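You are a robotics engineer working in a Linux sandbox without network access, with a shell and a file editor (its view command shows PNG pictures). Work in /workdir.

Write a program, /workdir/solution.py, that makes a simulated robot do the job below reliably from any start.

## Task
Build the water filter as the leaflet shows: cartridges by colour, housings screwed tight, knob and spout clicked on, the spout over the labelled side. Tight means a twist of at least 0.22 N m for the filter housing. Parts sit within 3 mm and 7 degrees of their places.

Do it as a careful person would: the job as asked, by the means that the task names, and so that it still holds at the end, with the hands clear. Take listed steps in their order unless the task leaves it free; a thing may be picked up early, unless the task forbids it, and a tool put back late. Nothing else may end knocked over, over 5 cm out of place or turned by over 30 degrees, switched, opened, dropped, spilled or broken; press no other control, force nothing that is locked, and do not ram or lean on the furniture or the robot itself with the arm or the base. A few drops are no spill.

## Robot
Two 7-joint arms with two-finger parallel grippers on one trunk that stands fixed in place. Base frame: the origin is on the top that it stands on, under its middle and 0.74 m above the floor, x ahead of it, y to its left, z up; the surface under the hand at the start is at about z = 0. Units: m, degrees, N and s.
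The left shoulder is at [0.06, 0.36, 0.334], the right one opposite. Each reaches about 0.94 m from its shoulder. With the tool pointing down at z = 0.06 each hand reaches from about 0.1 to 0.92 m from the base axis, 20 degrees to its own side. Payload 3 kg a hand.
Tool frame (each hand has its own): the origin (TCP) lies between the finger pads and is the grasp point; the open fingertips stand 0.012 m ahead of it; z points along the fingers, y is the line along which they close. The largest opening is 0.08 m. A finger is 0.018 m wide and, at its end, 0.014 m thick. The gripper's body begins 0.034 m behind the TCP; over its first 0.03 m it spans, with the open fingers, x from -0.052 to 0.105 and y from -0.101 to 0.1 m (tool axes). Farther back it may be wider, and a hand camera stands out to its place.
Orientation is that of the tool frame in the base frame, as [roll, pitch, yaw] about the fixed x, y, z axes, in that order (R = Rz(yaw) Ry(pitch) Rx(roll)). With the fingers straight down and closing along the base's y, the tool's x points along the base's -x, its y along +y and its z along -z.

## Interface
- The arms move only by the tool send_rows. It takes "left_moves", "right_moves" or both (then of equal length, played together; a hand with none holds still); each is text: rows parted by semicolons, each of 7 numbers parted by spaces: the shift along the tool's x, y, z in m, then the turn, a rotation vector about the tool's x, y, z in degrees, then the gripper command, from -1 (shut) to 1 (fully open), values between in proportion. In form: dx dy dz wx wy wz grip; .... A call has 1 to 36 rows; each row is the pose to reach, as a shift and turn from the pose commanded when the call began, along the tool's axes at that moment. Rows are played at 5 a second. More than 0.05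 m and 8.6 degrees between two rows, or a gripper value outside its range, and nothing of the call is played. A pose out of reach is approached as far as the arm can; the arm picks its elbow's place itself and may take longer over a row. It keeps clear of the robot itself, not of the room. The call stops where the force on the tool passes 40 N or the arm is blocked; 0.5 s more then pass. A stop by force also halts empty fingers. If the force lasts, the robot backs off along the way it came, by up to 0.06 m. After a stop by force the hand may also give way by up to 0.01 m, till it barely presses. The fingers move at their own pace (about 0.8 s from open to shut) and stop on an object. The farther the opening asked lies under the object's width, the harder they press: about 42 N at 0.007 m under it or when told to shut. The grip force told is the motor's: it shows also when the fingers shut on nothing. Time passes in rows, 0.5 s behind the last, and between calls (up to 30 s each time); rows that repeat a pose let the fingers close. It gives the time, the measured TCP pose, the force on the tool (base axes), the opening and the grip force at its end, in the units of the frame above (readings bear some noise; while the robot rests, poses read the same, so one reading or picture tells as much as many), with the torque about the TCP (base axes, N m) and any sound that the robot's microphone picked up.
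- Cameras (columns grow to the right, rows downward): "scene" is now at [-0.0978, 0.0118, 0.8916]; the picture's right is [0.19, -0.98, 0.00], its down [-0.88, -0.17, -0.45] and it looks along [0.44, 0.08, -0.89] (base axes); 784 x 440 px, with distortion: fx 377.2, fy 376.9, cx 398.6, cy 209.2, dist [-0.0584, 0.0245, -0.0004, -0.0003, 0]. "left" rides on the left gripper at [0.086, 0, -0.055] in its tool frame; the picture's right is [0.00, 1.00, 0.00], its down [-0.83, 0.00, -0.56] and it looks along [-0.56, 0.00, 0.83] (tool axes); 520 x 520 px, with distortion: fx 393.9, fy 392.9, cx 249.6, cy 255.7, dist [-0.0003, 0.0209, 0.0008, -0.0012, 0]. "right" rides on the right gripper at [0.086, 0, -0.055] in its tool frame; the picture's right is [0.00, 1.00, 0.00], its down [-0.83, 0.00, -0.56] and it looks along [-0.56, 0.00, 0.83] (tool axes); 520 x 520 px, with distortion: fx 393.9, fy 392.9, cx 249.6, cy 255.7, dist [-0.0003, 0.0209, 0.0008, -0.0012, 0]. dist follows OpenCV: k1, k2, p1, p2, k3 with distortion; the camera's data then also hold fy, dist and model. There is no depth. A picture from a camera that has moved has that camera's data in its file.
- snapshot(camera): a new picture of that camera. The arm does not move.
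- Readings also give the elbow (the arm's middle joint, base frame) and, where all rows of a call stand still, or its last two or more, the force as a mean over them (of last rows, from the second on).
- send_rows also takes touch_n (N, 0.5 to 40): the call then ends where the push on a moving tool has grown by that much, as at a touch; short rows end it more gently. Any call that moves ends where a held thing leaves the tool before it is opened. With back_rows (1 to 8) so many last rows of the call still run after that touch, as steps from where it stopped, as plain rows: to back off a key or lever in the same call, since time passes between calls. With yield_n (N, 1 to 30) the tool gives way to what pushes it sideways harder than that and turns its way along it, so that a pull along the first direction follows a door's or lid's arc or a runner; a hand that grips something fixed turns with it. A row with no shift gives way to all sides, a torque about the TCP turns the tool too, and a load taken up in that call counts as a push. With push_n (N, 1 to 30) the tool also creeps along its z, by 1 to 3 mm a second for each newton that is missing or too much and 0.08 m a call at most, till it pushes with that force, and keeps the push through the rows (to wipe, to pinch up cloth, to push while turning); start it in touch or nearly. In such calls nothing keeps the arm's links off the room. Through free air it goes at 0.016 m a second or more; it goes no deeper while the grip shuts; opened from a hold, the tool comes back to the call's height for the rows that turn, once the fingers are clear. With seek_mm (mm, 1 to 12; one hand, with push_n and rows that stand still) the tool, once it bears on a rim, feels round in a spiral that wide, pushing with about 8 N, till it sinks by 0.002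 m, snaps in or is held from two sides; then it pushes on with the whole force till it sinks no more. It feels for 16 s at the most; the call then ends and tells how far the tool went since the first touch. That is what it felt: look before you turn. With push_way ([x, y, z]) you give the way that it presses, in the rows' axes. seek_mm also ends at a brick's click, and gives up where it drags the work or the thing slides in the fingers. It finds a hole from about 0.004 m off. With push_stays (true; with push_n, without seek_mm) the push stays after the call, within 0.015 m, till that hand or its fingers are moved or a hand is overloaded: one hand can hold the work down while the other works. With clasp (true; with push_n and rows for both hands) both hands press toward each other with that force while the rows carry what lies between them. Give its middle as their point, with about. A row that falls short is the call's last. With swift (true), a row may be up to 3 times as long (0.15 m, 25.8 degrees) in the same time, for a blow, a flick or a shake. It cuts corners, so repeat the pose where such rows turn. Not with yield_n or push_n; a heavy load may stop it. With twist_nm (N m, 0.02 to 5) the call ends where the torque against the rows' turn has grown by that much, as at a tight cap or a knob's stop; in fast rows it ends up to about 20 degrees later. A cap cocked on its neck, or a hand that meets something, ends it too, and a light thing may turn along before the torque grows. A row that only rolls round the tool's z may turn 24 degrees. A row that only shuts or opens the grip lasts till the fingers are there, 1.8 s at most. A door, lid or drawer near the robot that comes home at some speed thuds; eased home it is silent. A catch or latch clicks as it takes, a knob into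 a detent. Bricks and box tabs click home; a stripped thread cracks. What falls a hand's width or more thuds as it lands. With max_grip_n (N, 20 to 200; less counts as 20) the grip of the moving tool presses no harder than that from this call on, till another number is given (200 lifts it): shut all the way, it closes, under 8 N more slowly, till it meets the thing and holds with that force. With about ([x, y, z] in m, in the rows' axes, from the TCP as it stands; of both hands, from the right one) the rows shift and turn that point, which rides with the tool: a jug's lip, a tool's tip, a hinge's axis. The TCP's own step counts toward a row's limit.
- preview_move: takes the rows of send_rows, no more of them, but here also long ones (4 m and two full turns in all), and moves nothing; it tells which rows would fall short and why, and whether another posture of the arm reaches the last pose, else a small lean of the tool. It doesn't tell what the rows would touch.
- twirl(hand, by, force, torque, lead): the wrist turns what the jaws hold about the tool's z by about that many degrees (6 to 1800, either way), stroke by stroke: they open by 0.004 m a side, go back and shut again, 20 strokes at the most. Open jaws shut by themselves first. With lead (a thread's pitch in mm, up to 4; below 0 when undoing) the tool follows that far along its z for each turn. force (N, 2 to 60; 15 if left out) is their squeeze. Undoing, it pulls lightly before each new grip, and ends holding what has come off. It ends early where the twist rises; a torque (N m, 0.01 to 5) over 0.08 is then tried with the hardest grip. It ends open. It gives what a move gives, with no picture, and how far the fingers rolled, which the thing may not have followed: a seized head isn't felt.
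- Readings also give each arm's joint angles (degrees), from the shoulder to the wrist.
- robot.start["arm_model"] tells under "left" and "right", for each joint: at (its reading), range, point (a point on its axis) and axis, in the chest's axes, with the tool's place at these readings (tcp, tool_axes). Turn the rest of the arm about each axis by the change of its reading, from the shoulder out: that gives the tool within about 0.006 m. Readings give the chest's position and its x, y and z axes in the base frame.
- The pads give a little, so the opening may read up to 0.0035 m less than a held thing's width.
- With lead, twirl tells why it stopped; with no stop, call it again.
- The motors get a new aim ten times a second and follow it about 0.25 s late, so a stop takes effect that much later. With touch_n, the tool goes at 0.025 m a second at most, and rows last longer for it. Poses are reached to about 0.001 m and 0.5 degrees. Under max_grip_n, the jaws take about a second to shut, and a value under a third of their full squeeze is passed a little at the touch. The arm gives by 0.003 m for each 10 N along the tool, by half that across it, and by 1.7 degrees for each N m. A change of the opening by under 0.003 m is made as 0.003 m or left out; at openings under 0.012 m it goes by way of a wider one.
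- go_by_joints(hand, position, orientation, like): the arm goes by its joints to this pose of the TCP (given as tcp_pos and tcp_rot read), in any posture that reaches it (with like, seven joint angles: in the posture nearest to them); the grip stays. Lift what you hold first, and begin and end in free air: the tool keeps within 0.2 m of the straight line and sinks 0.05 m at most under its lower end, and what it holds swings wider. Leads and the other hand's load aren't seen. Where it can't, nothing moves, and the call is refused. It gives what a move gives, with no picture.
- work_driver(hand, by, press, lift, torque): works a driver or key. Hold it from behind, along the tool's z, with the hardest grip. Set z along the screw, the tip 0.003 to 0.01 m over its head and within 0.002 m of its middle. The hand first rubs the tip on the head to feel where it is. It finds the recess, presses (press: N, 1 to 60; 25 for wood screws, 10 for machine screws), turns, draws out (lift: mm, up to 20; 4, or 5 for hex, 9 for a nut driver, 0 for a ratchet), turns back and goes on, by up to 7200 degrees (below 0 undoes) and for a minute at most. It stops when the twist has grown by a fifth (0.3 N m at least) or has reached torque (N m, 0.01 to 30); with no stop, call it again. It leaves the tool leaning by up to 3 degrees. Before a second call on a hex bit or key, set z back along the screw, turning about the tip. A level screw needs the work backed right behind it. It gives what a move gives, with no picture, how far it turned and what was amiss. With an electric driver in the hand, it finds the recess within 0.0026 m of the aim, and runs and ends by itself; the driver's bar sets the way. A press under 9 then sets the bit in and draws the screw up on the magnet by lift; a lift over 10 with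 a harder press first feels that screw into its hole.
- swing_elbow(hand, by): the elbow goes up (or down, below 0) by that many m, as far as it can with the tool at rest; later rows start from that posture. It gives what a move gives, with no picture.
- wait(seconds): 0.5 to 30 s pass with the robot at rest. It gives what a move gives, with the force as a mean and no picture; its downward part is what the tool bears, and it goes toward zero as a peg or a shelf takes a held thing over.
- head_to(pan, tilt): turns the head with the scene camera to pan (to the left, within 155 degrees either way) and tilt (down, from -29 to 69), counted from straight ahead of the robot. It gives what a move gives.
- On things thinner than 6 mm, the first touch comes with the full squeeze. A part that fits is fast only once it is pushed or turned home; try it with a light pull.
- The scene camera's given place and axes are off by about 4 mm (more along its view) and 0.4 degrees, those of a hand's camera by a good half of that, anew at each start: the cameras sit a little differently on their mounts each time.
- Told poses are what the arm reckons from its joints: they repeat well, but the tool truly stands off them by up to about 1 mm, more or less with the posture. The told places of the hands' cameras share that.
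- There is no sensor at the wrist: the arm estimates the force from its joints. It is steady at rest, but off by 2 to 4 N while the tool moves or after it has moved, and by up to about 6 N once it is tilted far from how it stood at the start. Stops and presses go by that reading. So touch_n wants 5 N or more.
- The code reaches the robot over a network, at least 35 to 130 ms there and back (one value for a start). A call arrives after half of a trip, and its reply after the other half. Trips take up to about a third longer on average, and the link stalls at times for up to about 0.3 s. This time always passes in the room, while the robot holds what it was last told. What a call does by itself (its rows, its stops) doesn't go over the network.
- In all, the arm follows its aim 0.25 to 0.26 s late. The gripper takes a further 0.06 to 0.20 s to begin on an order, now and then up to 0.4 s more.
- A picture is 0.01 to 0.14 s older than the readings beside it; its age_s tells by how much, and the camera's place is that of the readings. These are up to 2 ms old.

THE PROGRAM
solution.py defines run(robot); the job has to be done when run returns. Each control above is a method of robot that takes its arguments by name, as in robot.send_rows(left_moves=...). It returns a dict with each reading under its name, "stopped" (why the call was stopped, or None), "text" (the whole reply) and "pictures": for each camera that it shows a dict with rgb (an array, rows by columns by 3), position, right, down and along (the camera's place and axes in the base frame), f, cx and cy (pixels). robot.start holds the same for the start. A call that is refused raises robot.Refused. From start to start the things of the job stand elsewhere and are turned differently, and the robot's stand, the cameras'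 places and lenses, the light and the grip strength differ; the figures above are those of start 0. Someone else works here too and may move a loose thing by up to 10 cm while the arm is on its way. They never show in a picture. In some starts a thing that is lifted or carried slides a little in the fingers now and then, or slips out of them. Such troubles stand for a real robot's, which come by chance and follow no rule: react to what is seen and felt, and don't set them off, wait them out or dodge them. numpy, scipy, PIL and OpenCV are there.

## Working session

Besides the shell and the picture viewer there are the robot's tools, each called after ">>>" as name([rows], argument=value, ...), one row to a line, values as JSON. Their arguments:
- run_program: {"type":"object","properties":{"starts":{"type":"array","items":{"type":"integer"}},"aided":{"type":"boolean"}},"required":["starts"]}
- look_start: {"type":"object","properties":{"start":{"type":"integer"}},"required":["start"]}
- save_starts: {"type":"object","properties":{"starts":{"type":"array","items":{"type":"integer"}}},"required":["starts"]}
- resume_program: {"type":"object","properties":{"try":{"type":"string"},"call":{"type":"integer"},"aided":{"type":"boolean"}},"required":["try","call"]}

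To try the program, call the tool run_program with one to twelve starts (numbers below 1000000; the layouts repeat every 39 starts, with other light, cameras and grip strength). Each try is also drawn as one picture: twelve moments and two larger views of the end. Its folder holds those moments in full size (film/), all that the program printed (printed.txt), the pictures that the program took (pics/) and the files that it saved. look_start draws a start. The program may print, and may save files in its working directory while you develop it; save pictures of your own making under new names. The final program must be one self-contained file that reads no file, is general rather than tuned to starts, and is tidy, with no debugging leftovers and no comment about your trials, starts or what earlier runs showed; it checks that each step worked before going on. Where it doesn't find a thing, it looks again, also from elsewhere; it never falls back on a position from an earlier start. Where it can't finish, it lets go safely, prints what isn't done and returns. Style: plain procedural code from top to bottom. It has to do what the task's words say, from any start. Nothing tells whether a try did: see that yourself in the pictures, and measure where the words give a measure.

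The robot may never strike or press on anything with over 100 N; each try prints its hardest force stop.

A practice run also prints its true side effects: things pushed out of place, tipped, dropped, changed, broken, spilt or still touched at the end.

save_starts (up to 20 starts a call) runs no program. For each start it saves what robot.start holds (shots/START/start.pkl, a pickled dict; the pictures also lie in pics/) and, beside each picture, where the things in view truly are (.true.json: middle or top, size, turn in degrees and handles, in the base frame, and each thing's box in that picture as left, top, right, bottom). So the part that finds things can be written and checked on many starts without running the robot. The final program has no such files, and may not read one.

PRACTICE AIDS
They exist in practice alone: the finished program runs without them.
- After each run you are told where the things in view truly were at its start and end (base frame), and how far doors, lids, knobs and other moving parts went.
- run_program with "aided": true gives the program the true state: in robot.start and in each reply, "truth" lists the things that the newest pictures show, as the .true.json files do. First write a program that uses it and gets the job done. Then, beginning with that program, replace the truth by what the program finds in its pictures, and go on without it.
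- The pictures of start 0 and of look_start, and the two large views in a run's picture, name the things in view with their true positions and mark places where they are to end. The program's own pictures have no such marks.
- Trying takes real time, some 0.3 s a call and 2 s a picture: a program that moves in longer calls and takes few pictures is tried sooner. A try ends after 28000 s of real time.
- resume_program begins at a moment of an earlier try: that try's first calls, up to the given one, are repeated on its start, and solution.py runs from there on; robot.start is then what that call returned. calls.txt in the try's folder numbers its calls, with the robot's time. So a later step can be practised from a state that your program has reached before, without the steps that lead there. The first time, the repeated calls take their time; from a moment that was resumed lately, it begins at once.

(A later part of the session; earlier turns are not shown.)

```bash
cd /workdir && cat src/p8.py
```

```text
# ---------------------------------------------------------------------------------- handling

THREAD, PITCH = 0.009, 0.003
TIGHT = 0.32
HOPS = [(0.0025, 0), (-0.0025, 0), (0.005, 0), (-0.005, 0), (0, 0.002), (0, -0.002)]
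WIDTHS = {'ring': (0.003, 0.008), 'cartridge': (0.032, 0.04), 'housing': (0.048, 0.06),
          'knob': (0.022, 0.03), 'spout': (0.006, 0.02)}


def go_to(site):
    hand = site['hand']
    travel(OTHER[hand], site['other'])
    travel(hand, site['above'])
    state['ceiling'][hand] = tool_pose(hand)[Z, 3]


def let_go():
    load, state['load'] = state['load'], None
    set_fingers(load['hand'], load['opening'])


def rise(hand):
    """Go straight up to where the hand came down from; a load that is caught is left behind."""
    load = state['load']
    if tool_pose(hand)[Z, 3] < state['ceiling'][hand] - 0.005:
        if slide(hand, at_height(tool_pose(hand), state['ceiling'][hand]), 0.1):
            if load and load['hand'] == hand:
                let_go()
                lose(load['name'])
            raise Trouble('the hand met something on its way up')
    state['ceiling'][hand] = 0


def come_down(hand, goal, height, tip=np.zeros(3)):
    """Go sideways till over the goal, then straight down to this height over it."""
    reach(hand, at_height(goal, tool_pose(hand)[Z, 3]), tip=tip)
    if tool_pose(hand)[Z, 3] > goal[Z, 3] + height + 0.003:
        reach(hand, shift(z=height) @ goal, 0.08, tip=tip)


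def approach(site):
    """Bring the fingers down to a thing, measuring it from above and from close by.

    Tells whether they got there; they do not if the thing lies otherwise than the site supposes.
    """
    hand, name = site['hand'], site['name']
    thing, shape, views = things[name], SKINS[kind_of(name)], []
    go_to(site)
    for spread in (0.005,) if in_holder(name) else (0.005, 0.002):
        views = views[:name in state['lost']] + [take_picture(hand)]
        if in_holder(name) and thing['on']:
            locate(views, thing['on'], 0.004)
        locate(views, name, spread)
        if length(apply(thing['pose'], shape) - apply(site['pose'], shape)).max() > 0.014 - 1.4 * spread:
            rise(hand)
            return False
        goal = thing['pose'] @ site['grip']
        come_down(hand, goal, 0.05)
    slide(hand, shift(z=0.003) @ goal, 0.025, touch_n=8)
    note('down', hand, goal, name)
    if tool_pose(hand)[Z, 3] > goal[Z, 3] + 0.006:
        lose(name)
        balk(hand, f'the fingers did not get down to the {name}')
    lower_to_touch(hand, goal, 8)
    return True


def shove(site):
    """Push or wipe a thing along with the shut fingers, and look where it went."""
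    hand, aside = site['hand'], site['aside']
    set_fingers(hand, 0, max_grip_n=20)
    if approach(site):
        if site['wiping']:
            lower_to_touch(hand, shift(z=-0.008) @ tool_pose(hand), 5, 0.01)
            note('peek', hand, site['name'])
        slide(hand, shift(*aside[:2], -0.002 * site['wiping']) @ tool_pose(hand), 0.025, touch_n=10)
        note('peek', hand, site['name'])
        slide(hand, shift(*-0.004 * aside / length(aside)) @ tool_pose(hand), 0.025)
        lose(site['name'])
        recover()


def pick(site):
    """Take a thing and lift it."""
    hand, name = site['hand'], site['name']
    thing, kind = things[name], kind_of(name)
    set_fingers(hand, OPENING[kind])
    if not approach(site):
        return
    set_fingers(hand, 0, max_grip_n=20 if kind == 'ring' else 200)
    gap = reading(hand, 'finger_gap')
    note('grip', hand, name)
    if not WIDTHS[kind][0] < gap < WIDTHS[kind][1]:
        set_fingers(hand, OPENING[kind])
        lose(name)
        raise Trouble(f'the fingers missed the {name}')
    state['load'] = {'hand': hand, 'name': name, 'gap': gap, 'hold': site['hold'], 'tries': 0,
                     'opening': 0.012 if kind == 'ring' else OPENING[kind]}
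    thing['on'] = None
    if in_holder(name):
        plug = thing['pose'] @ shift(z=0.01)
        upright = plug @ turn(Y, -SPOUT_LEAN - 0.5) @ inverse(plug) @ tool_pose(hand)
        slide(hand, upright, 0.015)
        slide(hand, shift(z=0.03) @ upright, 0.03)
    elif site['aside'].any():
        slide(hand, shift(*site['aside'][:2], 0.006) @ tool_pose(hand), 0.04)
    rise(hand)


def preferred(fits):
    """The first of these fits, unless another is clearly better."""
    return max(fits, key=lambda found: found[2] + 0.08 * (found is fits[0]))


def fit_held_spout(view, pose, pivot, hiding):
    """Fit the spout's collar: its place in the picture tells the swing, its size a slide in the fingers."""
    def fitted(start, angle, slid):
        start = pivot @ turn(Y, angle) @ shift(z=slid) @ inverse(pivot) @ start
        return fit([view], 'collar', start, pivot, [0, 0.0005, 0, 0.5, 0.7, 0], hiding)

    swung = preferred([fitted(pose, angle, 0) for angle in (0, *np.arange(-19, 20, 2))])
    slides = [fitted(swung[0], -320 * slid, slid) for slid in np.arange(0.007, 0.018, 0.002)]
    return preferred([swung, *slides])


def measure_load(view):
    """See how the thing sits in the fingers; tell whether it was made out."""
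    load = state['load']
    name, tool = load['name'], tool_pose(load['hand'])
    kind = kind_of(name)
    pose, pivot, hiding = tool @ load['hold'], tool @ shift(z=0.005), solids_of(all_but(name))
    if kind == 'spout' and not from_top(load['hold']):
        return True
    if kind == 'spout':
        pose, _, share = fit_held_spout(view, pose, pivot, hiding)
    else:
        spreads = ([0.002 * more, 0.0005, 0.002 * more, 4 if kind == 'ring' else 0.5, 2 * more, 0.5]
                   for more in (1, 3))
        pose, _, share = preferred([fit([view], kind, pose, pivot, spread, hiding) for spread in spreads])
    note('hold', name, pose, share, [(pose, 0, share)] * 2)
    if share > 0.33:
        load['hold'], things[name]['pose'] = inverse(tool) @ pose, pose
    return share > 0.33


def tool_goal(site, pose):
    """Where the tool has to go to give the load this pose, as it now sits in the fingers."""
    return pose @ site['grip'] @ site['hold'] @ inverse(state['load']['hold'])


def bring(site, place):
    """Carry the load over its place on the base, measuring both; gives the tool's goal."""
    hand, load = site['hand'], state['load']
    go_to(site)
    for spread in (0.005, 0.002):
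        view = take_picture(hand)
        if not measure_load(view):
            raise Trouble(f'the {load["name"]} has turned in the fingers')
        locate([view], 'base', spread)
        goal = tool_goal(site, things['base']['pose'] @ place)
        come_down(hand, goal, 0.032, load['hold'][:3, 3])
    return goal


def press(hand, force, rows, **options):
    play(hand, [np.zeros(6)] * rows, push_n=force, push_way=(-tool_pose(hand)[Z, :3]).tolist(), **options)


def settle(hand, goal):
    """Lower the load into its seat.

    If it lands on a rim it feels round for the seat. The spout would turn in the fingers if it were
    dragged, so it hops to places beside the first one instead.
    """
    name, aim = state['load']['name'], goal
    for attempt in range(len(HOPS) + 1 if name == 'spout' else 3):
        if attempt and name == 'spout':
            aim = goal @ shift(*HOPS[attempt - 1])
            slide(hand, shift(z=0.004) @ tool_pose(hand), 0.02)
            slide(hand, at_height(aim, tool_pose(hand)[Z, 3]), 0.02)
        elif attempt:
            press(hand, 8, 4, seek_mm=3 * attempt)
            note('seek', hand, 0)
            aim = at_height(tool_pose(hand), goal[Z, 3])
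        if (attempt and name != 'spout') or not slide(hand, shift(z=0.004) @ aim, 0.02, touch_n=7):
            slide(hand, shift(z=-0.008) @ aim, 0.01, touch_n=7)
        high = tool_pose(hand)[Z, 3] - goal[Z, 3]
        note('touch', hand, high)
        if high < 0.004:
            break
    if not -0.0065 < high < 0.004:
        raise Trouble(f'the {name} does not go into its seat')


def put_down(site):
    """Set the load down on the table, or the spout into a holder, to take it in another way."""
    hand, name, holder = site['hand'], site['name'], site.get('holder')
    go_to(site)
    measured = measure_load(take_picture(hand))
    goal = tool_goal(site, site['pose'])
    come_down(hand, goal, 0.04, state['load']['hold'][:3, 3])
    if holder:
        settle(hand, goal)
    elif not slide(hand, shift(z=0.015 if measured else 0.03) @ goal, 0.025, touch_n=12):
        lower_to_touch(hand, shift(z=-0.006) @ goal, 5)
    note('peek', hand, name)
    let_go()
    things[name].update(pose=site['pose'] @ turn(Y, SPOUT_LEAN * bool(holder)),
                        on='board' if holder == 'board' else None)
    state['lost'].pop(name, None)
    rise(hand)
    note('peek', hand, name)
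    if not measured or tilt_of(site['pose']) > 5:
        lose(name)
        survey()


def pass_over(site):
    """Let the other hand take the spout by its top."""
    giver, taker, load = site['hand'], OTHER[site['hand']], state['load']
    go_to(site)
    set_fingers(taker, WIDE)
    travel(taker, site['taking'])
    before, tool = tool_pose(taker), tool_pose(giver)
    pose, _, share = fit([take_picture(taker)], 'spout', tool @ load['hold'], tool,
                         [0.002, 0.0005, 0.001, 3, 4, 0.5], [])
    note('hold', 'spout', pose, share, [(pose, 0, share)] * 2)
    if share < 0.3:
        raise Trouble('the spout has turned in the fingers')
    goal = pose @ inverse(SPOUT_TOP)
    reach(taker, goal @ shift(z=-0.05))
    if not slide(taker, goal, 0.025, touch_n=8):
        set_fingers(taker, 0, max_grip_n=200)
    gap = reading(taker, 'finger_gap')
    note('grip', taker, 'spout')
    if not WIDTHS['spout'][0] < gap < WIDTHS['spout'][1]:
        set_fingers(taker, WIDE)
        slide(taker, before, 0.05)
        raise Trouble('the other hand missed the spout')
    let_go()
    state['load'] = dict(load, hand=taker, gap=gap, hold=SPOUT_TOP, tries=0)
    check_load(taker)
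    slide(giver, tool @ shift(z=-0.08), 0.05)


def click(hand):
    """Push the load home till it snaps."""
    for force in (22, 27, 30, 30):
        press(hand, force, 6)
        note('push', hand, force / 1000)
        if heard('snap', 'click'):
            return
    slide(hand, shift(z=-0.002) @ tool_pose(hand), 0.005)
    note('push', hand, 0)
    if not heard('snap', 'click'):
        raise Trouble(f'the {state["load"]["name"]} does not click home')


def mark_fitted(name, place):
    things[name].update(pose=things['base']['pose'] @ place, on='base')
    state['lost'].pop(name, None)
    state['load'] = None


def fit_part(site, place):
    """Fit the load at its place on the base."""
    hand, name, load = site['hand'], site['name'], state['load']
    kind = kind_of(name)
    goal = bring(site, place)
    note('over', hand, name, place)
    state['sounds'].clear()
    if kind == 'ring':
        if lower_to_touch(hand, shift(z=0.018) @ goal) > 0.003:
            balk(hand, f'the {name} does not get down to its neck')
    else:
        settle(hand, shift(z={'cartridge': 0, 'housing': THREAD}.get(kind, 0.002)) @ goal)
    if kind in ('knob', 'spout'):
        click(hand)
    mark_fitted(name, place)
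    if kind in ('knob', 'spout'):
        press(hand, 2, 5)
    set_fingers(hand, load['opening'])
    rise(hand)
    note('fitted', hand, name, place)


def put_aside(place):
    """Put the load down, if that can be done upright and where it can be taken on to its place."""
    load = state['load']
    ways = [(place, True), (place, False)][::1 if load['tries'] < 5 else -1] + [(None, False)]
    site = first_site(resting_site(load['hand'], load['name'], load['hold'], *way) for way in ways)
    if site is NO_SITE:
        raise Trouble(f'there is no room to put the {load["name"]} down')
    (pass_over if 'taking' in site else put_down)(site)


def take(names, place):
    """Pick one of these things up: with the usual margins, with narrower ones, or after a shove."""
    for daring, plan, act in ((False, picking_site, pick), (True, picking_site, pick),
                              (True, shoving_site, shove)):
        state['daring'] = daring
        site = plan(names, place)
        if site is not NO_SITE:
            return act(site)
    for name in names:
        lose(name)
    raise Trouble('no hand can take the part' if names else 'the part is not to be seen')


def install(names, place):
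    """Get one of these things to a place on the base, by way of the table if need be; tell which."""
    for _ in range(14):
        load = state['load']
        if load:
            load['tries'] += 1
            site = NO_SITE
            if load['tries'] < 3:
                site = fitting_site(load['hand'], load['name'], place, load['hold'])
            if site is NO_SITE:
                load['tries'] = max(load['tries'], 3)
                put_aside(place)
            else:
                fit_part(site, place)
            continue
        known = [name for name in names if name in things]
        for name in known:
            there = length((things[name]['pose'] - things['base']['pose'] @ place)[:2, 3]) < 0.02
            if there and (things[name]['on'] == 'base' or kind_of(name) == 'ring'):
                mark_fitted(name, place)
                return name
        loose = [name for name in known if things[name]['on'] != 'base']
        take(loose, place)
    raise Trouble('the part could not be brought to its place')


def high_side(view, name):
    """The direction in which a ring rides up on its neck, or None if it lies flat in its seat."""
    seat, hiding = things[name]['pose'], solids_of(all_but(name))
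    flat = fit([view], 'ring', seat, seat, [0.001, 0.001, 0, 0, 0, 0], hiding)[2]
    fits = [fit([view], 'ring', shift(z=0.015) @ seat, seat, [0.004, 0.004, 0, 0, 0, 0], hiding)]
    for way, off in itertools.product(range(0, 360, 45), (0.001, 0.01)):
        low_side = seat @ turn(Z, way) @ shift(-0.026 - off)
        fits.append(fit([view], 'ring', low_side @ turn(Y, -17) @ shift(0.026), low_side,
                        [0.002, 0.001, 0, 2.5, 3, 0], hiding))
    pose, _, share = max(fits, key=lambda found: found[2])
    note('seat', name, pose, share, flat)
    if max(flat, share) < 0.5:
        lose(name)
        raise Trouble(f'the {name} is not on its neck')
    if flat < min(share, 0.8):
        wall = apply(inverse(seat) @ pose, circles((0.026, 0)))
        high = wall[np.argmin(length(wall[:, :2]) - 0.3 * wall[:, Z])]
        return np.degrees(np.arctan2(high[Y], high[X]))


def seat_ring(name):
    """See that a ring lies flat round its neck; if not, centre it and press its high side down."""
    over = shift(z=FINGERTIP + 0.005) @ turn(X, 180)
    site = cheapest(best_site(hand, name, things[name]['pose'], over, on_base=True) for hand in HANDS)
    for _ in range(5):
        if site is NO_SITE:
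            break
        go_to(site)
        view = take_picture(site['hand'])
        locate([view], 'base', 0.002)
        way = high_side(view, name)
        if way is None:
            return
        ways = way + np.array(sorted(range(-60, 61, 15), key=abs))
        site = first_site(
            cheapest(best_site(hand, name, across, over, turns=[90, 270], on_base=True) for hand in HANDS)
            for across in things[name]['pose'] @ turn(Z, ways))
        if site is not NO_SITE:
            smooth_ring(site)
    raise Trouble(f'the {name} does not lie in its seat')


def smooth_ring(site):
    """Close the fingers round a ring, then run one of them down the neck on its high side."""
    hand, name = site['hand'], site['name']
    before = things[name]['pose']
    set_fingers(hand, 0.08)
    go_to(site)
    locate([take_picture(hand)], 'base', 0.002)
    across = things[name]['pose'] @ inverse(before) @ site['pose']
    come_down(hand, across @ site['grip'], 0.03)
    lower_to_touch(hand, across @ shift(z=-0.0035) @ site['grip'])
    note('push', hand, 0)
    set_fingers(hand, 0.055, max_grip_n=20)
    note('push', hand, 0)
    set_fingers(hand, 0.062)
    for inward, height in ((0, 0.022), (0.01, 0.022), (0.009, 0.012), (0.006, 0.012)):
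        slide(hand, across @ shift(-inward, 0, height) @ site['grip'], 0.025, touch_n=15)
        note('push', hand, height)
    lower_to_touch(hand, across @ shift(-0.006) @ site['grip'], 10)
    note('push', hand, 0)
    rise(hand)


def twist(hand, axis, degrees, step, lead=0.0, **options):
    """Turn the tool about an upright axis, clockwise from above; tell how far it went."""
    start = tool_pose(hand)
    up, point = start[Z, :3], (inverse(start) @ axis)[:3, 3]
    angles = np.linspace(0, degrees, int(np.ceil(abs(degrees) / step)) + 1)[1:37]
    point = point - up * (point @ up)
    motions = [np.r_[-up * lead * angle / 360, -up * angle] for angle in angles]
    play(hand, motions, about=point.tolist(), **options)
    done = -as_motion(tool_pose(hand) @ inverse(start))[5]
    return (done + 40 * np.sign(degrees)) % (360 * np.sign(degrees)) - 40 * np.sign(degrees)


def release(hand, opening):
    """Open the fingers; gives the force and the torque that they bore.

    The estimates are off after each move but steady at rest, so that their drop is a true measure.
    """
    before = np.array([reading(hand, 'ft_force'), reading(hand, 'moment')])
    set_fingers(hand, opening)
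    return before - [reading(hand, 'ft_force'), reading(hand, 'moment')]


def screw(name):
    """Screw a housing down until it is tight; the grip is so light that it slips before harm is done."""
    site = screwing_site(name)
    if site['cost'] == np.inf:
        raise Trouble(f'no hand can turn the {name}')
    hand, housing = site['hand'], things[name]
    set_fingers(hand, OPENING['housing'])
    go_to(site)
    locate([take_picture(hand)], 'base', 0.004)
    housing.setdefault('turned', 0)
    step = 24 if site['hold'][Z, Z] < -0.99 else 8
    span = min(site['back'] + site['ahead'], 315, 36 * step)
    axis, first = housing['pose'], min(site['back'], span)

    def grip_pose(angle):
        height = max(THREAD - PITCH * housing['turned'] / 360, 0)
        return axis @ shift(z=height) @ turn(Z, angle) @ site['grip']

    come_down(hand, grip_pose(0), 0.03)
    if slide(hand, grip_pose(0), 0.025, touch_n=8):
        balk(hand, f'the fingers did not get down to the {name}')
    stroke = first
    for _ in range(25):
        twist(hand, axis, -stroke, step)
        reach(hand, grip_pose(first), within=0.001)
        set_fingers(hand, 0, max_grip_n=25)
        if not WIDTHS['housing'][0] < reading(hand, 'finger_gap') < WIDTHS['housing'][1]:
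            set_fingers(hand, OPENING['housing'])
            lose(name)
            raise Trouble(f'the {name} is not on its neck')
        stroke, left = 0, 360 * THREAD / PITCH - housing['turned']
        if left > 55:
            stroke += twist(hand, axis, min(span, left - 45), step, PITCH, twist_nm=0.7)
        down = left - stroke <= 55 and span - stroke > 10
        if down:
            stroke += twist(hand, axis, min(span - stroke, 72), 2, PITCH, twist_nm=0.4)
            note('twist', hand, name, stroke, state['reply']['stopped'])
            stroke += twist(hand, axis, 4, 1)
        housing['turned'] += stroke
        note('twist', hand, name, stroke, 'more' if down else '')
        force, torque = release(hand, OPENING['housing'])
        note('borne', hand, down, force.round(1), torque.round(2))
        if down and torque[Z] > TIGHT:
            print(f'The {name} is tight: it bore {torque[Z]:.2f} N m after {housing["turned"]:.0f} degrees.')
            return rise(hand)
        axis = shift(*0.00008 * force[:2]) @ axis
    raise Trouble(f'the {name} does not get tight')


def aim_spout():
    """See that the fitted spout points over the labelled side; swivel it there if it does not."""
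    for _ in range(4):
        site = cheapest(best_site(hand, 'spout', things['spout']['pose'], SPOUT_TOP, on_base=True)
                        for hand in HANDS)
        if site is NO_SITE:
            break
        hand = site['hand']
        set_fingers(hand, OPENING['spout'])
        go_to(site)
        view = take_picture(hand)
        locate([view], 'base', 0.002)
        seat = things['spout']['pose']
        pose, _, share = fit([view], 'spout', seat, seat, [0.0003, 0.0003, 0, 0, 0, 7],
                             solids_of(all_but('spout')))
        note('fit', 'spout', [(pose, 0, share)])
        if share < 0.25:
            balk(hand, 'the spout cannot be made out in its socket')
        off = as_motion(inverse(seat) @ pose)[5]
        if abs(off) < 4:
            return
        grip = seat @ turn(Z, off) @ site['grip']
        come_down(hand, grip, 0.05)
        if lower_to_touch(hand, grip, 8) > 0.006:
            balk(hand, 'the fingers did not get down to the spout')
        set_fingers(hand, 0, max_grip_n=200)
        twist(hand, seat, off, 2, twist_nm=0.5)
        press(hand, 22, 6)
        note('push', hand, 0)
        press(hand, 2, 5)
        set_fingers(hand, OPENING['spout'])
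        rise(hand)
    raise Trouble('the spout does not point over the labelled side')


# ---------------------------------------------------------------------------------- the job

def recover():
    for hand in HANDS:
        if state['grip'][hand] == -1 and not (state['load'] and state['load']['hand'] == hand):
            set_fingers(hand, min(reading(hand, 'finger_gap') + 0.014, 0.08))
        rise(hand)
    survey()


def persist(step, *arguments):
    """Try a step until it works, looking afresh after each trouble; tell whether it did."""
    for attempt in range(7):
        state['whim'], state['daring'] = 0.15 * min(attempt, 3), attempt > 2
        try:
            if attempt:
                recover()
            step(*arguments)
            return True
        except (Trouble, state['robot'].Refused) as trouble:
            print(f'Trouble: {trouble}')
    return False


def prepare():
    for hand in HANDS:
        if tool_pose(hand)[Z, 3] < 0.42:
            slide(hand, at_height(tool_pose(hand), 0.43))
    call('head_to', pan=0, tilt=63)
    survey()
    state['colours'] = read_labels([view for hand in HANDS for view in calibrate(hand)])
    note('colours', state['colours'])
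    survey()
    state['begun'] = True


def do_ring(neck):
    seat_ring(install(['ring 1', 'ring 2', 'ring 3'], shift(NECKS[neck], 0, 0.037)))


def do_cartridge():
    """Fit one more cartridge, after a new look at the bare rings if something has fallen."""
    necks = {f'{colour} cartridge': neck for neck, colour in enumerate(state['colours'])}
    places = {name: shift(NECKS[neck], 0, 0.037) for name, neck in necks.items()
              if name not in riders('base')}
    if state['shaken'] and (not state['load'] or state['load']['name'] not in places):
        for name in places:
            do_ring(necks[name])
        state['shaken'] = False
    if state['load']:
        install([state['load']['name']], places[state['load']['name']])
    elif places:
        within_reach = (name for name in places
                        if name in things and picking_site([name], places[name]) is not NO_SITE)
        name = next(within_reach, list(places)[0])
        install([name], places[name])


def do_housing(neck):
    screw(install(['housing 1', 'housing 2', 'housing 3'], shift(NECKS[neck], 0, 0.042)))


def do_spout():
    install(['spout'], shift(SOCKET, 0, 0.042) @ turn(Z, -90))
    aim_spout()


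def withdraw():
    if state['load']:
        put_aside(None)
    for hand in sorted(HANDS, key=lambda hand: tool_pose(hand)[Z, 3]):
        travel(hand, PARKED)


STEPS = [('find the parts', prepare),
         *[(f'ring {neck + 1}', do_ring, neck) for neck in range(3)],
         *[(f'cartridge {count + 1}', do_cartridge) for count in range(3)],
         *[(f'tight housing {neck + 1}', do_housing, neck) for neck in range(3)],
         ('knob', install, ['knob'], shift(STEM, 0, 0.045)),
         ('spout', do_spout)]


def run(robot):
    things.clear()
    state.update(
        robot=robot,
        reply=robot.start,                      # the latest readings
        sounds=[],                              # what was heard since a part came over its place
        grip=dict.fromkeys(HANDS, 1.0),         # each hand's gripper command
        ceiling=dict.fromkeys(HANDS, 0),        # the height from which each hand came down
        load=None,                              # what is held, by which hand and how
        balked=[],                              # the hands and tool poses at which moves failed
        lost={},                                # the last places of parts that fell or were moved
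        wood={},                                # the table's colour in each camera
        mount={},                               # the correction of each hand camera's place
        table=(1, -1, 1),                       # the table's far, right and left edges
        begun=False,                            # whether the first look round is over
        shaken=False,                           # whether something fell since the rings were checked
        whim=0,                                 # how far a repeated attempt strays from the best plan
        daring=False,                           # whether to plan with narrower margins
        random=np.random.default_rng(0))
    steps = list(STEPS)
    while steps and persist(*steps[0][1:]):
        steps.pop(0)
    persist(withdraw)
    print('Not done: ' + ', '.join(step[0] for step in steps) if steps else 'The filter is built.')
```

```bash
cd /workdir && cat src/p5.py src/p7.py
```

```text
# ---------------------------------------------------------------------------------- finding things
# A clue is (colour, points in the thing's frame, the way that they face).

def all_round(colour, points):
    return colour, points, points * 0


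def on_top(colour, points):
    return colour, points, points * 0 + [0, 0, 1]


def on_side(colour, radius, *heights):
    points = circles(*[(radius, z) for z in heights], count=12)
    return colour, points, points * [1, 1, 0] / radius


def on_ends(colour, radius, height):
    points = circles((radius, 0), (radius, height), count=10)
    return colour, points, np.sign(points - height / 2) * [0, 0, 1]


def both(*clues):
    return clues[0][0], *(np.vstack([clue[part] for clue in clues]) for part in (1, 2))


def standing(kind):
    """A stance is (resting pose, the turns to try, more clues)."""
    colour, points, normals = on_side('wood', SIZE[kind][0] + 0.014, 0)
    return np.eye(4), [0], [(colour, points, normals + [0, 0, 0.3])]


def lying(kind):
    radius, height = SIZE[kind]
    around = np.vstack([grid(0, [-radius - 0.014, radius + 0.014], np.linspace(0, height, 4)),
                        grid(0, [-0.01, 0.01], [-0.02, height + 0.02])])
    return (shift(z=radius) @ turn(Y, 90) @ shift(z=-height / 2), np.arange(0, 180, 12),
            [('wood', around, around * 0 + [-1, 0, 0])])


def cartridge_clues(colour):
    return [on_side(colour, 0.018, 0.056), on_side(colour, 0.018, 0.012, 0.035, 0.077, 0.1),
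            both(on_ends('grey', 0.013, 0.112), on_side('grey', 0.0185, 0.002, 0.11)),
            on_ends('dark', 0.002, 0.112)]


SPOUT_LINE = np.vstack([grid(0, 0, np.arange(0.02, 0.12, 0.015)),
                        (ARCH @ turn(Y, np.arange(0, 200, 15)) @ [-0.035, 0, 0, 1])[:, :3]])
CLUES = {
    'leaflet': [on_top('other', apply(LEAFLET_FRONT, grid(0, [-0.02, 0.02], [0.03, 0.1, 0.2]))),
                on_top('edge', apply(LEAFLET_FRONT, np.vstack([
                    grid(0, [-0.21, 0.21], np.linspace(0, 0.297, 8)),
                    grid(0, np.linspace(-0.21, 0.21, 8), [0, 0.297])]))),
                on_top('pale', apply(LEAFLET_FRONT, grid(0, np.linspace(-0.2, 0.2, 9), [0.01, 0.29]))),
                on_top('wood', np.vstack([grid(-0.11, np.linspace(-0.2, 0.2, 9), 0),
                                          grid([-0.09, -0.06, -0.03], [-0.24, 0.24], 0)]))],
    'base': [on_top('grey', circles((0.015, 0.036), (0.035, 0.036), count=6)),
             on_top('grey', grid(np.linspace(-0.17, 0.17, 9), [-0.036, 0.036], 0.036)),
             on_top('wood', np.vstack([grid(np.linspace(-0.17, 0.17, 6), [-0.068, 0.068], 0.02),
                                       grid([-0.2, 0.2], [-0.03, 0, 0.03], 0.02)])),
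             on_top('pale', grid([-0.172, -0.092, -0.008, 0.075, 0.128, 0.172], [-0.02, 0.02], 0.036)),
             on_top('dark', np.vstack([circles((0.014, 0.05), x=x, count=6) for x in NECKS]))],
    'board': [on_top('edge', circles((0.005, 0.02), (0.012, 0.02), count=6)),
              *[on_top('red', circles((0.026, 0.024), x=x, count=8)) for x in RINGS_ON_BOARD],
              on_top('wood', grid(np.linspace(-0.14, 0.14, 6), [-0.034, 0.034], 0.012)),
              on_top('edge', np.vstack([grid(np.linspace(-0.15, 0.15, 10), [-0.04, 0.04], 0.012),
                                        grid([-0.15, 0.15], np.linspace(-0.04, 0.04, 10), 0.012)])),
              on_top('edge', grid(np.linspace(-0.14, 0.09, 8), [-0.012, 0.012], 0.02)),
              *[on_top(colour, apply(HOLDERS['board'] @ turn(Y, SPOUT_LEAN), SPOUT_LINE))
                for colour in ('edge', 'other')]],
    'ring': [all_round('ringed', grid(0, 0, 0.004)), all_round('red', circles((0.026, 0.004), count=24))],
    'housing': [on_side('grey', 0.027, 0.055, 0.075),
                both(on_side('pale', 0.028, 0.005, 0.015), on_top('pale', circles((0.027, 0.02), count=6))),
                both(on_side('pale', 0.028, 0.116, 0.124), on_top('pale', circles((0.02, 0.13), count=12))),
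                on_side('other', 0.026, 0.03, 0.05, 0.08, 0.1), on_side('dark', 0.026, 0.04, 0.065, 0.09)],
    'knob': [both(on_side('blue', 0.013, 0.004, 0.014), on_ends('blue', 0.008, 0.02))],
    'spout': [all_round('thin', SPOUT_LINE[4:5]), all_round('thin', SPOUT_LINE[:7]),
              all_round('thin', SPOUT_LINE[7:]), all_round('other', SPOUT_LINE)],
    **{f'{colour} cartridge': cartridge_clues(colour) for colour in COLOURS},
}
STANCES = {
    'leaflet': [(np.eye(4), np.arange(-50, 51, 5), [])],
    'base': [(np.eye(4), np.arange(0, 360, 8), [])],
    'board': [(np.eye(4), np.arange(0, 360, 8), [])],
    'ring': [(np.eye(4), [0], [])],
    'cartridge': [standing('cartridge'), lying('cartridge')],
    'housing': [standing('housing'), lying('housing')],
    'knob': [standing('knob')],
    'spout': [(shift(z=0.0072) @ turn(X, side * 92.3) @ shift(z=-0.08), np.arange(0, 360, 10), [])
              for side in (1, -1)],
}
LEVEL_BONUS = {'ring': 0.08, 'cartridge': 0.1, 'housing': 0.08, 'knob': 0.1, 'spout': 0.08}
ASKEW = {'spout': ([60, 75, 90, 105, 120], [-115, -90, -65, 65, 90, 115])}


def hide(view, solids, grow=0.008, before=0.04):
    """Note, for every third pixel, how far the view is free: up to a little before these solids."""
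    if 'free' not in view:
        height, width = view['image'].shape[:2]
        pixels = grid(np.arange(1, width + 1, 3), np.arange(1, height + 1, 3), 0)[:, None, :2]
        lens = np.array([[view['f'], 0, view['cx']], [0, view['fy'], view['cy']], [0, 0, 1]])
        rays = cv2.undistortPoints(pixels.copy(), lens, np.array(view['dist']))[:, 0]
        rays = np.c_[rays, np.ones(len(rays))] @ view['pose'][:3, :3].T
        view['rays'] = rays / length(rays)[:, None]
        view['free'] = np.full(((width + 2) // 3, (height + 2) // 3), np.inf)
    hit = first_hit(view['pose'][:3, 3], view['rays'], solids, grow) - before
    view['free'] = np.minimum(view['free'], hit.reshape(view['free'].shape))


def in_batches(function, rows, size):
    return np.concatenate([function(some) for some in np.array_split(rows, len(rows) // size + 1)])


def agreement(views, clue, poses, blur):
    """For each pose, how much of a clue's colour the pictures show at its points."""
    colour, points, normals = clue
    maps = [cv2.GaussianBlur(view['maps'][colour], (0, 0), blur) for view in views]
    bias = (length(normals) == 0) - 0.15

    def score(poses):
        places, facing = apply(poses, points), normals @ np.swapaxes(poses[:, :3, :3], 1, 2)
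        total, weight = 0.002 * len(points), 0.02 * len(points)
        for view, shown in zip(views, maps):
            pixels = project(view, places)
            inside = in_frame(view, pixels)
            u, v = (np.rint(pixels[..., i] * inside).astype(int) for i in (0, 1))
            rays = view['pose'][:3, 3] - places
            far = length(rays)
            seen = (np.einsum('...i,...i', facing, rays) / far + bias).clip(0)
            seen *= inside & (view['free'][u // 3, v // 3] > far)
            total += (seen * shown[v, u]).sum(1)
            weight += seen.sum(1)
        return total / weight

    return in_batches(score, poses, 12000 // len(points))


def search(views, clues, stance, turns, spots, allowed=lambda poses: np.ones(len(poses))):
    """The pose that fits the clues best, and how well, from 0 to 1.

    The stance is tried at the spots with the given turns, each a yaw, a tilt and a roll.
    """
    def poses(guesses):
        yaw, tilt, roll = guesses[:, 3:].T
        return shift(*guesses[:, :3].T) @ turn(Z, yaw) @ turn(Y, tilt) @ turn(Z, roll) @ stance

    random, varies = state['random'], np.ptp(turns, axis=0) > 0
    score = agreement(views, clues[0], shift(*spots.T) @ stance, 3)
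    spots = spots[np.argsort(-score)[:min(2500, (score > 0.4 * score.max()).sum())]]
    pairs = random.permutation(len(spots) * len(turns))[:100000]
    guesses = np.c_[spots[pairs // len(turns)], turns[pairs % len(turns)]]
    scatter = np.r_[0.005, 0.005, 0.005 * varies[1], varies * [3, 5, 10]]
    for blur, spread in ((3, 1.0), *[(2, 0.6)] * (1 + 4 * varies[1]), (1.2, 0.3), (1, 0.15), (0.8, 0)):
        tried = in_batches(poses, guesses, 2000)
        score = in_batches(allowed, tried, 2000)
        for clue in clues[1:] + clues[:1]:
            score = score * (agreement(views, clue, tried, blur) + 0.02)
            best = np.argsort(-score)[:max(1500, len(score) // 3)]
            guesses, tried, score = guesses[best], tried[best], score[best]
        if spread:
            guesses = np.repeat(guesses[:75], 20, 0)
            guesses += random.normal(0, spread, guesses.shape) * scatter
    return tried[0], score[0] ** (1 / len(clues))


def table_limits(views):
    """The table's far, right and left edges."""
    xs, ys = np.arange(0.2, 1.0, 0.01), np.arange(-0.9, 0.9, 0.01)
    shown = agreement(views, on_top('wood', np.zeros((1, 3))), shift(*grid(xs, ys, 0).T), 1)
    wood = cv2.morphologyEx((shown > 0.6).reshape(len(xs), -1).astype(np.uint8), cv2.MORPH_OPEN,
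                            np.ones((4, 4)))
    across = ys[wood[:45].mean(0) > 0.25]
    along = xs[wood[:, (ys > across.min()) & (ys < across.max())].mean(1) > 0.25]
    return along.max(), across.min(), across.max()


def carry(name, pose):
    """Give a thing a new pose, and with it those that ride on it."""
    motion = pose @ inverse(things[name]['pose'])
    for other, thing in things.items():
        if other == name or thing['on'] == name:
            thing['pose'] = motion @ thing['pose']


def middle_of(name):
    thing = things[name]
    return (thing['pose'] @ shift(z=MIDDLE.get(thing['kind'], 0)))[:3, 3]


def in_holder(name):
    return name == 'spout' and tilt_of(things[name]['pose']) < 10


def hole_below(views, pose):
    """Above zero if the pictures show the knob's hole at its underside, below zero if at its top."""
    total, weight = 0, 1
    for view, end in itertools.product(views, (0, 1)):
        face, side = pose @ shift(z=end * SIZE['knob'][1]), 2 * end - 1
        ray = view['pose'][:3, 3] - face[:3, 3]
        facing = max(side * face[:3, Z] @ ray / length(ray) - 0.25, 0) / length(ray)
        points = apply(face, circles((0.0012, 0), (0.008, 0), count=8))
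        light, blue = (sample(view, view['maps'][colour], points) for colour in ('light', 'blue'))
        if len(light) == 16 and blue[8:].mean() > 0.5:
            total -= side * facing * (np.clip(light[8:].mean() - light[:8].mean(), 0, 0.3) - 0.15)
            weight += facing
    return total / weight


def lifted_clear(name, pose):
    """The pose, raised a little if the thing would else stick in what it lies on."""
    shape, solids = apply(pose, SKINS[things[name]['kind']]), surroundings(name)
    lift = next((z for z in np.arange(0, 0.006, 0.001)
                 if distance(shape + [0, 0, z], solids).min() > 0.001), 0)
    return shift(z=lift) @ pose


def best_fit(views, name, spread):
    """Fit a thing's outlines in the ways that it can have moved; gives its pose and the share."""
    kind, pose = things[name]['kind'], things[name]['pose']
    hiding, lost = solids_of(all_but(name)), name in state['lost']
    if in_holder(name):
        pose, _, share = fit(views, kind, pose, shift(*pose[:3, 3]), [0.0003, 0.0003, 0, 0.5, 0.5, 6], hiding)
        note('fit', name, [(pose, 0, share)])
        return pose, share
    frame, starts, fits = shift(*middle_of(name)), [pose], []
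    if kind == 'housing' or (kind == 'knob' and lost):
        starts.append(pose @ shift(z=SIZE[kind][1]) @ turn(Y, 180))
    spin = 0 if kind in SIZE and abs(pose[Z, Z]) > 0.999 else (2400 if kind == 'knob' else 400) * spread
    for start in starts:
        pose, _, share = fit(views, kind, start, frame, [spread, spread, 0, 0, 0, spin], hiding)
        merit = share
        if lost:
            askew, _, more = fit(views, kind, start, frame, [spread] * 3 + [1500 * spread] * 3, hiding)
            note('fit', name, [(pose, 0, share), (askew, 0, more)])
            if more > share + LEVEL_BONUS[kind]:
                pose, share, merit = lifted_clear(name, askew), more, more - LEVEL_BONUS[kind]
        fits.append((merit + (5 * hole_below(views, pose) if kind == 'knob' else 0), pose, share))
    note('fit', name, [(f[1], 0, f[2]) for f in fits])
    return max(fits, key=lambda found: found[0])[1:]


def kind_of(name):
    return next(word for word in name.split() if word in SOLIDS)


def clues_of(name):
    return CLUES.get(name) or CLUES[kind_of(name)]


def spots_on_table(heights):
    far, right, left = state['table']
    return grid(np.arange(0.05, far, 0.01), np.arange(right + 0.02, left - 0.02, 0.01), heights)


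def holder_places(name):
    """Where the spout may stand, as (pose, what it rides on)."""
    lost = name in state['lost']
    holders = [holder for holder in HOLDERS if holder in things and (lost or holder == 'board')]
    return [(things[holder]['pose'] @ HOLDERS[holder] @ turn(Z, yaw) @ turn(Y, SPOUT_LEAN),
             'board' if holder == 'board' else None)
            for holder in holders for yaw in (range(0, 360, 20) if lost else [0])]


def level_places(views, name):
    """Where a thing may rest in its usual ways: some poses for each spot, the likeliest spot first."""
    kind, lost, spots = kind_of(name), name in state['lost'], spots_on_table(0)
    if name == 'spout':
        yield holder_places(name)
    if 'board' in things:
        spots[distance(spots + [0, 0, 0.01], solids_of(['board'])) < 0.005, Z] = 0.02
    taken = solids_of(all_but('board', name, *riders(name))) + STAND
    spots = spots[distance(spots + [0, 0, 0.004], taken) > 0.005]
    for _ in range(4 if lost or name != 'spout' else 0):
        pose, score = max((search(views, clues_of(name) + more, stance, grid(yaws, 0, 0), spots)
                           for stance, yaws, more in STANCES[kind]), key=lambda found: found[1])
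        note('find', name, score)
        if score < 0.42:
            return
        poses = [pose]
        if lost and kind == 'knob':
            poses += list(pose @ turn(Z, np.arange(0, 180, 30)) @ lying(kind)[0])
        yield [(one, 'board' if pose[Z, 3] == 0.02 else None) for one in poses]
        spots = spots[length(spots - (pose @ shift(z=MIDDLE.get(kind, 0)))[:3, 3] * [1, 1, 0]) > 0.06]


def supports(name):
    """The things on which this one can come to lie so that the pictures show them as one."""
    return [other for other in all_but(name)
            if other in HOLDERS or (kind_of(other), kind_of(name)) == ('cartridge', 'housing')]


def unburied(name, poses):
    """Near one for poses in which the thing does not stick in what it lies on."""
    shape = SKINS[kind_of(name)]
    points = apply(poses, shape[np.linspace(0, len(shape) - 1, 9).astype(int)])
    depth = np.minimum(distance(points, solids_of(supports(name)), 0.001), points[..., Z])
    return ramp(depth, -0.008, -0.002).mean(-1) ** 2


def askew_places(views, name, near):
    """Where a thing may lie after a fall, on or against others: near its last place, or anywhere."""
    kind, under, places = kind_of(name), supports(name), []
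    views = [{key: view[key] for key in view if key != 'free'} for view in views]
    for view in views:
        hide(view, solids_of(under), 0.003, 0)
        hide(view, view['robot'] + solids_of(all_but(*under)), 0.005, 1)
    spots = spots_on_table(np.arange(0.005, 0.12, 0.012))
    spots = spots[(length(spots[:, :2] - state['lost'][name]) < 0.17) == near]
    turns = grid(np.arange(0, 360, 12), *ASKEW.get(kind, (np.arange(0, 91, 15), 0)))
    for _ in range(3):
        if len(spots):
            pose, score = search(views, clues_of(name), shift(z=-MIDDLE[kind]), turns, spots,
                                 lambda poses: unburied(name, poses))
            note('find', name, score)
            spots = spots[length(spots - (pose @ shift(z=MIDDLE[kind]))[:3, 3]) > (0.025 if near else 0.08)]
            places += [(pose, None)] * bool(score > 0.4)
    return places


def find(views, name):
    """Search the pictures for a thing, and add it to the things if it is there."""
    kind, lost = kind_of(name), name in state['lost']

    def measured(places, bonus):
        for pose, on in places:
            things[name] = {'kind': kind, 'pose': pose, 'on': on}
            fitted, share = best_fit(views, name, 0.003)
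            del things[name]
            if share > 0.33:
                upright = bonus and kind != 'ring' and tilt_of(fitted) < 10
                yield share * (unburied(name, fitted) if lost and not upright else 1) + bonus, fitted, on
            elif not lost:
                yield 0, pose, on

    found = []
    for places in level_places(views, name):
        found += measured(places, LEVEL_BONUS.get(kind, 1))
        if kind != 'spout' and any(merit > 0.55 for merit, _, _ in found):
            break
    for near in (True, False):
        if lost and (near or not any(merit > 0.52 for merit, _, _ in found)):
            found += measured(askew_places(views, name, near), 0)
    if found:
        _, pose, on = max(found, key=lambda place: place[0])
        things[name] = {'kind': kind, 'pose': pose, 'on': on}


# ---------------------------------------------------------------------------------- looking round

LOOSE = ['leaflet', 'housing 1', 'housing 2', 'housing 3', 'blue cartridge', 'black cartridge',
         'beige cartridge', 'knob', 'board', 'ring 1', 'ring 2', 'ring 3', 'spout']


def travel(hand, posture):
    if abs(joints(hand) - posture).max() > 3:
        for waypoint in route(hand, posture):
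            swing(hand, waypoint)


def refit(views, name, spread, least=0.33):
    """Measure a thing near where it is expected; tell whether it is there."""
    pose, share = best_fit(views, name, spread)
    if share > least:
        carry(name, pose)
    return share > least


def outline_shown(views, name):
    """How many points of a thing's outline the pictures can show."""
    thing, hiding = things[name], solids_of(all_but(name))
    return sum(len(outline_points(view, thing['kind'], thing['pose'], hiding)[0]) for view in views)


def locate(views, name, spread):
    """Measure a thing that has to be where it is expected, if the pictures show that place."""
    if outline_shown(views, name) > (120 if name in HOLDERS else 30) and not refit(views, name, spread):
        if name not in HOLDERS:
            lose(name)
        raise Trouble(f'the {name} is not where it was')


def check_all(views):
    """Find the base, and forget the loose things that are no longer where they were."""
    held = [state['load']['name']] if state['load'] else []
    hand_views = [view for view in views if view['camera'] != 'scene']
    for view in views:
        view.pop('free', None)
        hide(view, view['robot'] + solids_of(held))
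    state['table'] = table_limits(views)
    if not ('base' in things and refit(hand_views, 'base', 0.003)):
        for [(pose, _)] in level_places(views, 'base'):
            things.setdefault('base', {'kind': 'base', 'pose': pose, 'on': None})
            carry('base', pose)
            if refit(hand_views, 'base', 0.006):
                break
        else:
            return False
    base = things['base']['pose']
    for view in views:
        if view['camera'] == 'scene':
            _, mount, _ = fit([view], 'base', base, base, np.zeros(6), solids_of(all_but('base')),
                              [0.003, 0.003, 0.004, 0.4, 0.4, 0.4])
            view['pose'] = view['pose'] @ mount
    for name in all_but('base', *riders('base'), *held):
        hidden = outline_shown(views, name) < 16
        there = hidden or refit(views, name, 0.003, 0.45 if kind_of(name) in SIZE else 0.33)
        if not there and (kind_of(name) in MIDDLE or not state['begun']):
            lose(name)
    if 'spout' not in things and not state['begun']:
        things.pop('board', None)
    return True


def find_all(views):
    """Search for the things whose places are not known; tell whether all were found."""
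    for view in views:
        del view['free']
        hide(view, view['robot'] + solids_of(all_but('board', *riders('board'))))
    for name in LOOSE:
        if name not in things:
            find(views, name)
        if name in things:
            for view in views:
                hide(view, solids_of(riders(name) if name == 'board' else [name]))
    return all(name in things for name in LOOSE)


def survey():
    """Look over the table from above, and from the sides too if something is missing or has fallen."""
    for hand in sorted(HANDS, key=lambda hand: tool_pose(hand)[Z, 3]):
        travel(hand, OVERHEAD)
    views = [take_picture(camera) for camera in (*HANDS, 'scene')]
    if check_all(views) and set(state['lost']) <= set(things) and find_all(views):
        return
    for hand in HANDS:
        travel(OTHER[hand], PARKED)
        for posture in ASIDE:
            change = state['random'].uniform(-1, 1, 7) * [0, 0, 0, 0, 20, 20, 60]
            travel(hand, posture + state['whim'] * change)
            views.append(take_picture(hand))
    if not check_all(views):
        raise Trouble('the base is not to be seen')
    find_all(views)
    note('survey', [name for name in LOOSE if name not in things], [(name, 0) for name in state['lost']])


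def calibrate(hand):
    """Find how a hand's camera sits on its mount, from pictures of the base taken all round."""
    middle, views = things['base']['pose'][:3, 3], []
    travel(OTHER[hand], PARKED)
    for quarter, height in enumerate((0.3, 0.24, 0.3, 0.24)):
        tools = (shift(*middle) @ turn(Z, 90 * quarter + np.array([0, 25, -25]))
                 @ shift(0.67 * height - 0.073, 0, height) @ turn(X, 180))
        posture, cost = easiest_posture(hand, tools, surroundings(), PARKED, 0.015)
        if cost < np.inf:
            travel(hand, posture)
            views.append(take_picture(hand))
    base = things['base']['pose']
    _, mount, share = fit(views, 'base', base, base, [0.004, 0.004, 0, 0, 0, 1], solids_of(all_but('base')),
                          [0.002, 0.002, 0.003, 0.25, 0.25, 0.25])
    note('mount', hand, len(views), share, as_motion(mount))
    if share > 0.4:
        state['mount'][hand] = mount
    return views


def read_labels(views):
    """The colours of the labels, neck by neck."""
    def likeness(colour, x):
        label = apply(things['base']['pose'], grid(np.linspace(x - 0.01, x + 0.01, 5), -0.036, 0.036))
        return sum(sample(view, view['maps'][colour], label).sum() for view in views)

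    return max(itertools.permutations(COLOURS), key=lambda order: sum(map(likeness, order, NECKS)))
```

```bash
cd /workdir && cat dev/off.py && diff src_bak9/p5.py src/p5.py; diff src_bak9/p4.py src/p4.py; diff src_bak9/p1.py src/p1.py; ls runs | tail -40; cat /tmp/r3.py /tmp/s2.py
```

```text
import sys,pickle,glob,types,numpy as np,cv2
np.set_printoptions(precision=4,suppress=True,linewidth=220)
def build(parts=None):
    src=''.join(open(f).read() for f in sorted(glob.glob('/workdir/src/p*.py')))
    m=types.ModuleType('sol'); exec(compile(src,'sol','exec'),m.__dict__); m.note=lambda *a:None; m.time=types.SimpleNamespace(sleep=lambda s:0); return m
def load(f):
    p=pickle.load(open(f,'rb'))
    if 'png' in p: p['rgb']=cv2.imdecode(p['png'],1)
    return p
def reset(m):
    m.state.clear(); m.things.clear(); m.state.update(wood={},mount={},random=np.random.default_rng(0),load=None,lost={},balked=[])
def view(m,p,cam=None):
    cam=cam or p.get('cam','right')
    class R:
        def snapshot(s,camera): return dict(p.get('reply',{}),pictures={camera:p})
    m.state['robot']=R()
    if 'reply' not in p:
        old=m.robot_solids
        if 'tool' in p:
            T=np.eye(4); T[:3,3],T[:3,:3]=p['tool']; m.robot_solids=lambda c:m.placed(T,m.fingers(p['gap']))
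        else: m.robot_solids=lambda c:[]
        m.state['wood'].setdefault(cam,np.array([.55,.05,4.6]))
        v=m.take_picture(cam); m.robot_solids=old
    else: m.state['reply']=p['reply']; v=m.take_picture(cam)
    v['rgb']=p['rgb']; v['truth']=p.get('truth'); return v
def overlay(m,v,items,sc=2,crop=True,hiding=[]):
    im=cv2.resize(v['rgb'][:,:,::-1],None,fx=sc,fy=sc,interpolation=cv2.INTER_CUBIC); U=[]
    for kind,T in items:
        P,N=m.outline_points(v,kind,T,hiding); uv=(m.project(v,m.apply(T,P))+.5)*sc-.5; U.append(uv)
        for q in uv: cv2.circle(im,(int(round(q[0])),int(round(q[1]))),1 if sc>2 else 0,(0,255,0),-1)
    U=np.vstack(U)
    if crop and len(U):
        a=(U.min(0)-25).clip(0).astype(int); b=(U.max(0)+25).astype(int); im=im[a[1]:b[1],a[0]:b[0]]
    return im
def sheet(ims,out,W=1600):
    rows=[];cur=[];w=0
    for i in ims:
        if w+i.shape[1]>W and cur: rows.append(cur);cur=[];w=0
        cur.append(i[:,:W]);w+=i.shape[1]
    rows.append(cur); R=[]
    for r in rows:
        H=max(i.shape[0] for i in r); x=np.hstack([cv2.copyMakeBorder(i,0,H-i.shape[0],0,0,0) for i in r]); R.append(cv2.copyMakeBorder(x,0,0,0,max(0,W-x.shape[1]),0)[:,:W])
    cv2.imwrite(out,np.vstack(R))
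import copy,json
def replay(m,f,mount=None):
    """restore things and state as they were at this picture"""
    p=load(f); m.state.clear(); m.state.update(copy.deepcopy(p['state'])); m.things.clear(); m.things.update(copy.deepcopy(p['things'])); m.state['reply']=p['reply']; m.state.setdefault('lost',{}); m.state.setdefault('daring',0); m.state.setdefault('begun',True); m.state.setdefault('balked',[])
    if mount is not None: m.state['mount']=mount
    class R:
        def snapshot(s,camera): return dict(pictures={camera:p})
    m.state['robot']=R(); v=m.take_picture(p['cam']); v['rgb']=p['rgb']; v['truth']=p.get('truth'); return v
def C(run,n): return f'/workdir/runs/{run}/c{n:04d}.pkl'
71c71
<     'ring': [on_top('red', circles((0.026, 0.004), count=24))],
---
>     'ring': [all_round('ringed', grid(0, 0, 0.004)), all_round('red', circles((0.026, 0.004), count=24))],
93c93
< ASKEW = {'ring': ([0, 12, 24, 36, 50], 0), 'spout': ([60, 75, 90, 105, 120], [-115, -90, -65, 65, 90, 115])}
---
> ASKEW = {'spout': ([60, 75, 90, 105, 120], [-115, -90, -65, 65, 90, 115])}
330c330
<                 upright = bonus and tilt_of(fitted) < 10
---
>                 upright = bonus and kind != 'ring' and tilt_of(fitted) < 10
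47a48
>     maps['ringed'] = cv2.dilate(cv2.morphologyEx(maps['red'], cv2.MORPH_CLOSE, np.ones((61, 61))), None)
179,180c179,180
<     'base': [block((-0.178, 0.178), (-0.043, 0.043), (0, 0.035)),
<              *[rod(0.023, (0.036, 0.053), x) for x in NECKS],
---
>     'base': [block((-0.178, 0.178), (-0.043, 0.043), (-0.02, 0.035)),
>              *[rod(0.023, (0, 0.053), x) for x in NECKS],
182c182
<              rod(0.0105, (0.036, 0.058), SOCKET), rod(0.011, (0.036, 0.044), STEM),
---
>              rod(0.0105, (0, 0.058), SOCKET), rod(0.011, (0, 0.044), STEM),
184,186c184,186
<     'board': [block((-0.15, 0.15), (-0.04, 0.04), (0, 0.011)),
<               block((-0.142, 0.096), (-0.014, 0.014), (0.011, 0.019)),
<               rod(0.0095, (0.012, 0.032), 0.124, 0.010)],
---
>     'board': [block((-0.15, 0.15), (-0.04, 0.04), (-0.02, 0.011)),
>               block((-0.142, 0.096), (-0.014, 0.014), (0, 0.019)),
>               rod(0.0095, (0, 0.032), 0.124, 0.010)],
223c223
<     'collar': [circles((0.009, 0.02), (0.009, 0.043)), circles((0.009, 0.043))],
---
>     'collar': [circles((0.00883, 0.02), (0.00883, 0.043)), circles((0.00883, 0.043))],
042_start216
043_start214
043_start216
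043_start217
043_start219
044_start220
044_start221
044_start222
044_start223
044_start224
044_start225
044_start226
044_start227
044_start228
044_start229
045_start230
045_start231
045_start232
045_start233
045_start234
045_start235
045_start236
045_start237
045_start238
045_start239
046_start231
047_start240
047_start241
047_start242
047_start243
047_start244
047_start245
047_start246
047_start247
047_start248
047_start249
047_start250
047_start251
048_start247
049_start234
import sys,time; sys.path.insert(0,'/workdir/dev')
from off import *
m=build()
import os
def views(run,a,b): return [replay(m,C(run,n)) for n in range(a,b+1) if os.path.exists(C(run,n))]
def note(w,*a):
    if w=='find': print(' %.2f'%a[1],end='')
    if w=='fit' and a[0]=='ring 3' and len(a[1])==2: print('\n      ',[('%.2f'%f[2],(f[0]@m.shift(z=.0025))[:3,3].round(3).tolist(),round(m.tilt_of(f[0]))) for f in a[1]],end='')
m.note=note
a=int(sys.argv[1])
vs=views('047_start247',a,a+12); t=time.time()
m.check_all(vs); m.find_all(vs)
print('\n=>',a,m.middle_of('ring 3'),m.tilt_of(m.things['ring 3']['pose']),time.time()-t)
import sys,re,os,time; sys.path.insert(0,'/workdir/dev')
from off import *
m=build(); cases=pickle.load(open('/tmp/spout_cases.pkl','rb'))
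def err(v,pose,tool):
    t=[t for t in v['truth'] if 'spout' in t['name']][0]
    e=(pose@m.shift(.033,0,.0825))[:3,3]-t['centre']; return (1000*e@tool[:3,:3]).round(1)
P=m.preferred; last={}
def pr(f): last['f']=[x[2] for x in f]; return P(f)
m.preferred=pr
k=int(sys.argv[1])
for p in cases[k::2]:
    v=replay(m,p); load=m.state['load']
    if not load or not m.from_top(load['hold']) or v['camera']!=load['hand'] or not any('spout' in t['name'] for t in v['truth'] or []): continue
    tool=m.tool_pose(load['hand']); h=load['hold'].copy(); ok=m.measure_load(v); e=err(v,tool@load['hold'],tool)
    gain=max(last['f'][1:])-last['f'][0]
    print(p[14:-4],ok,e,'gain %.2f'%gain,np.round(last['f'],2) if gain>0.02 or abs(e[2])>5 else '')
```

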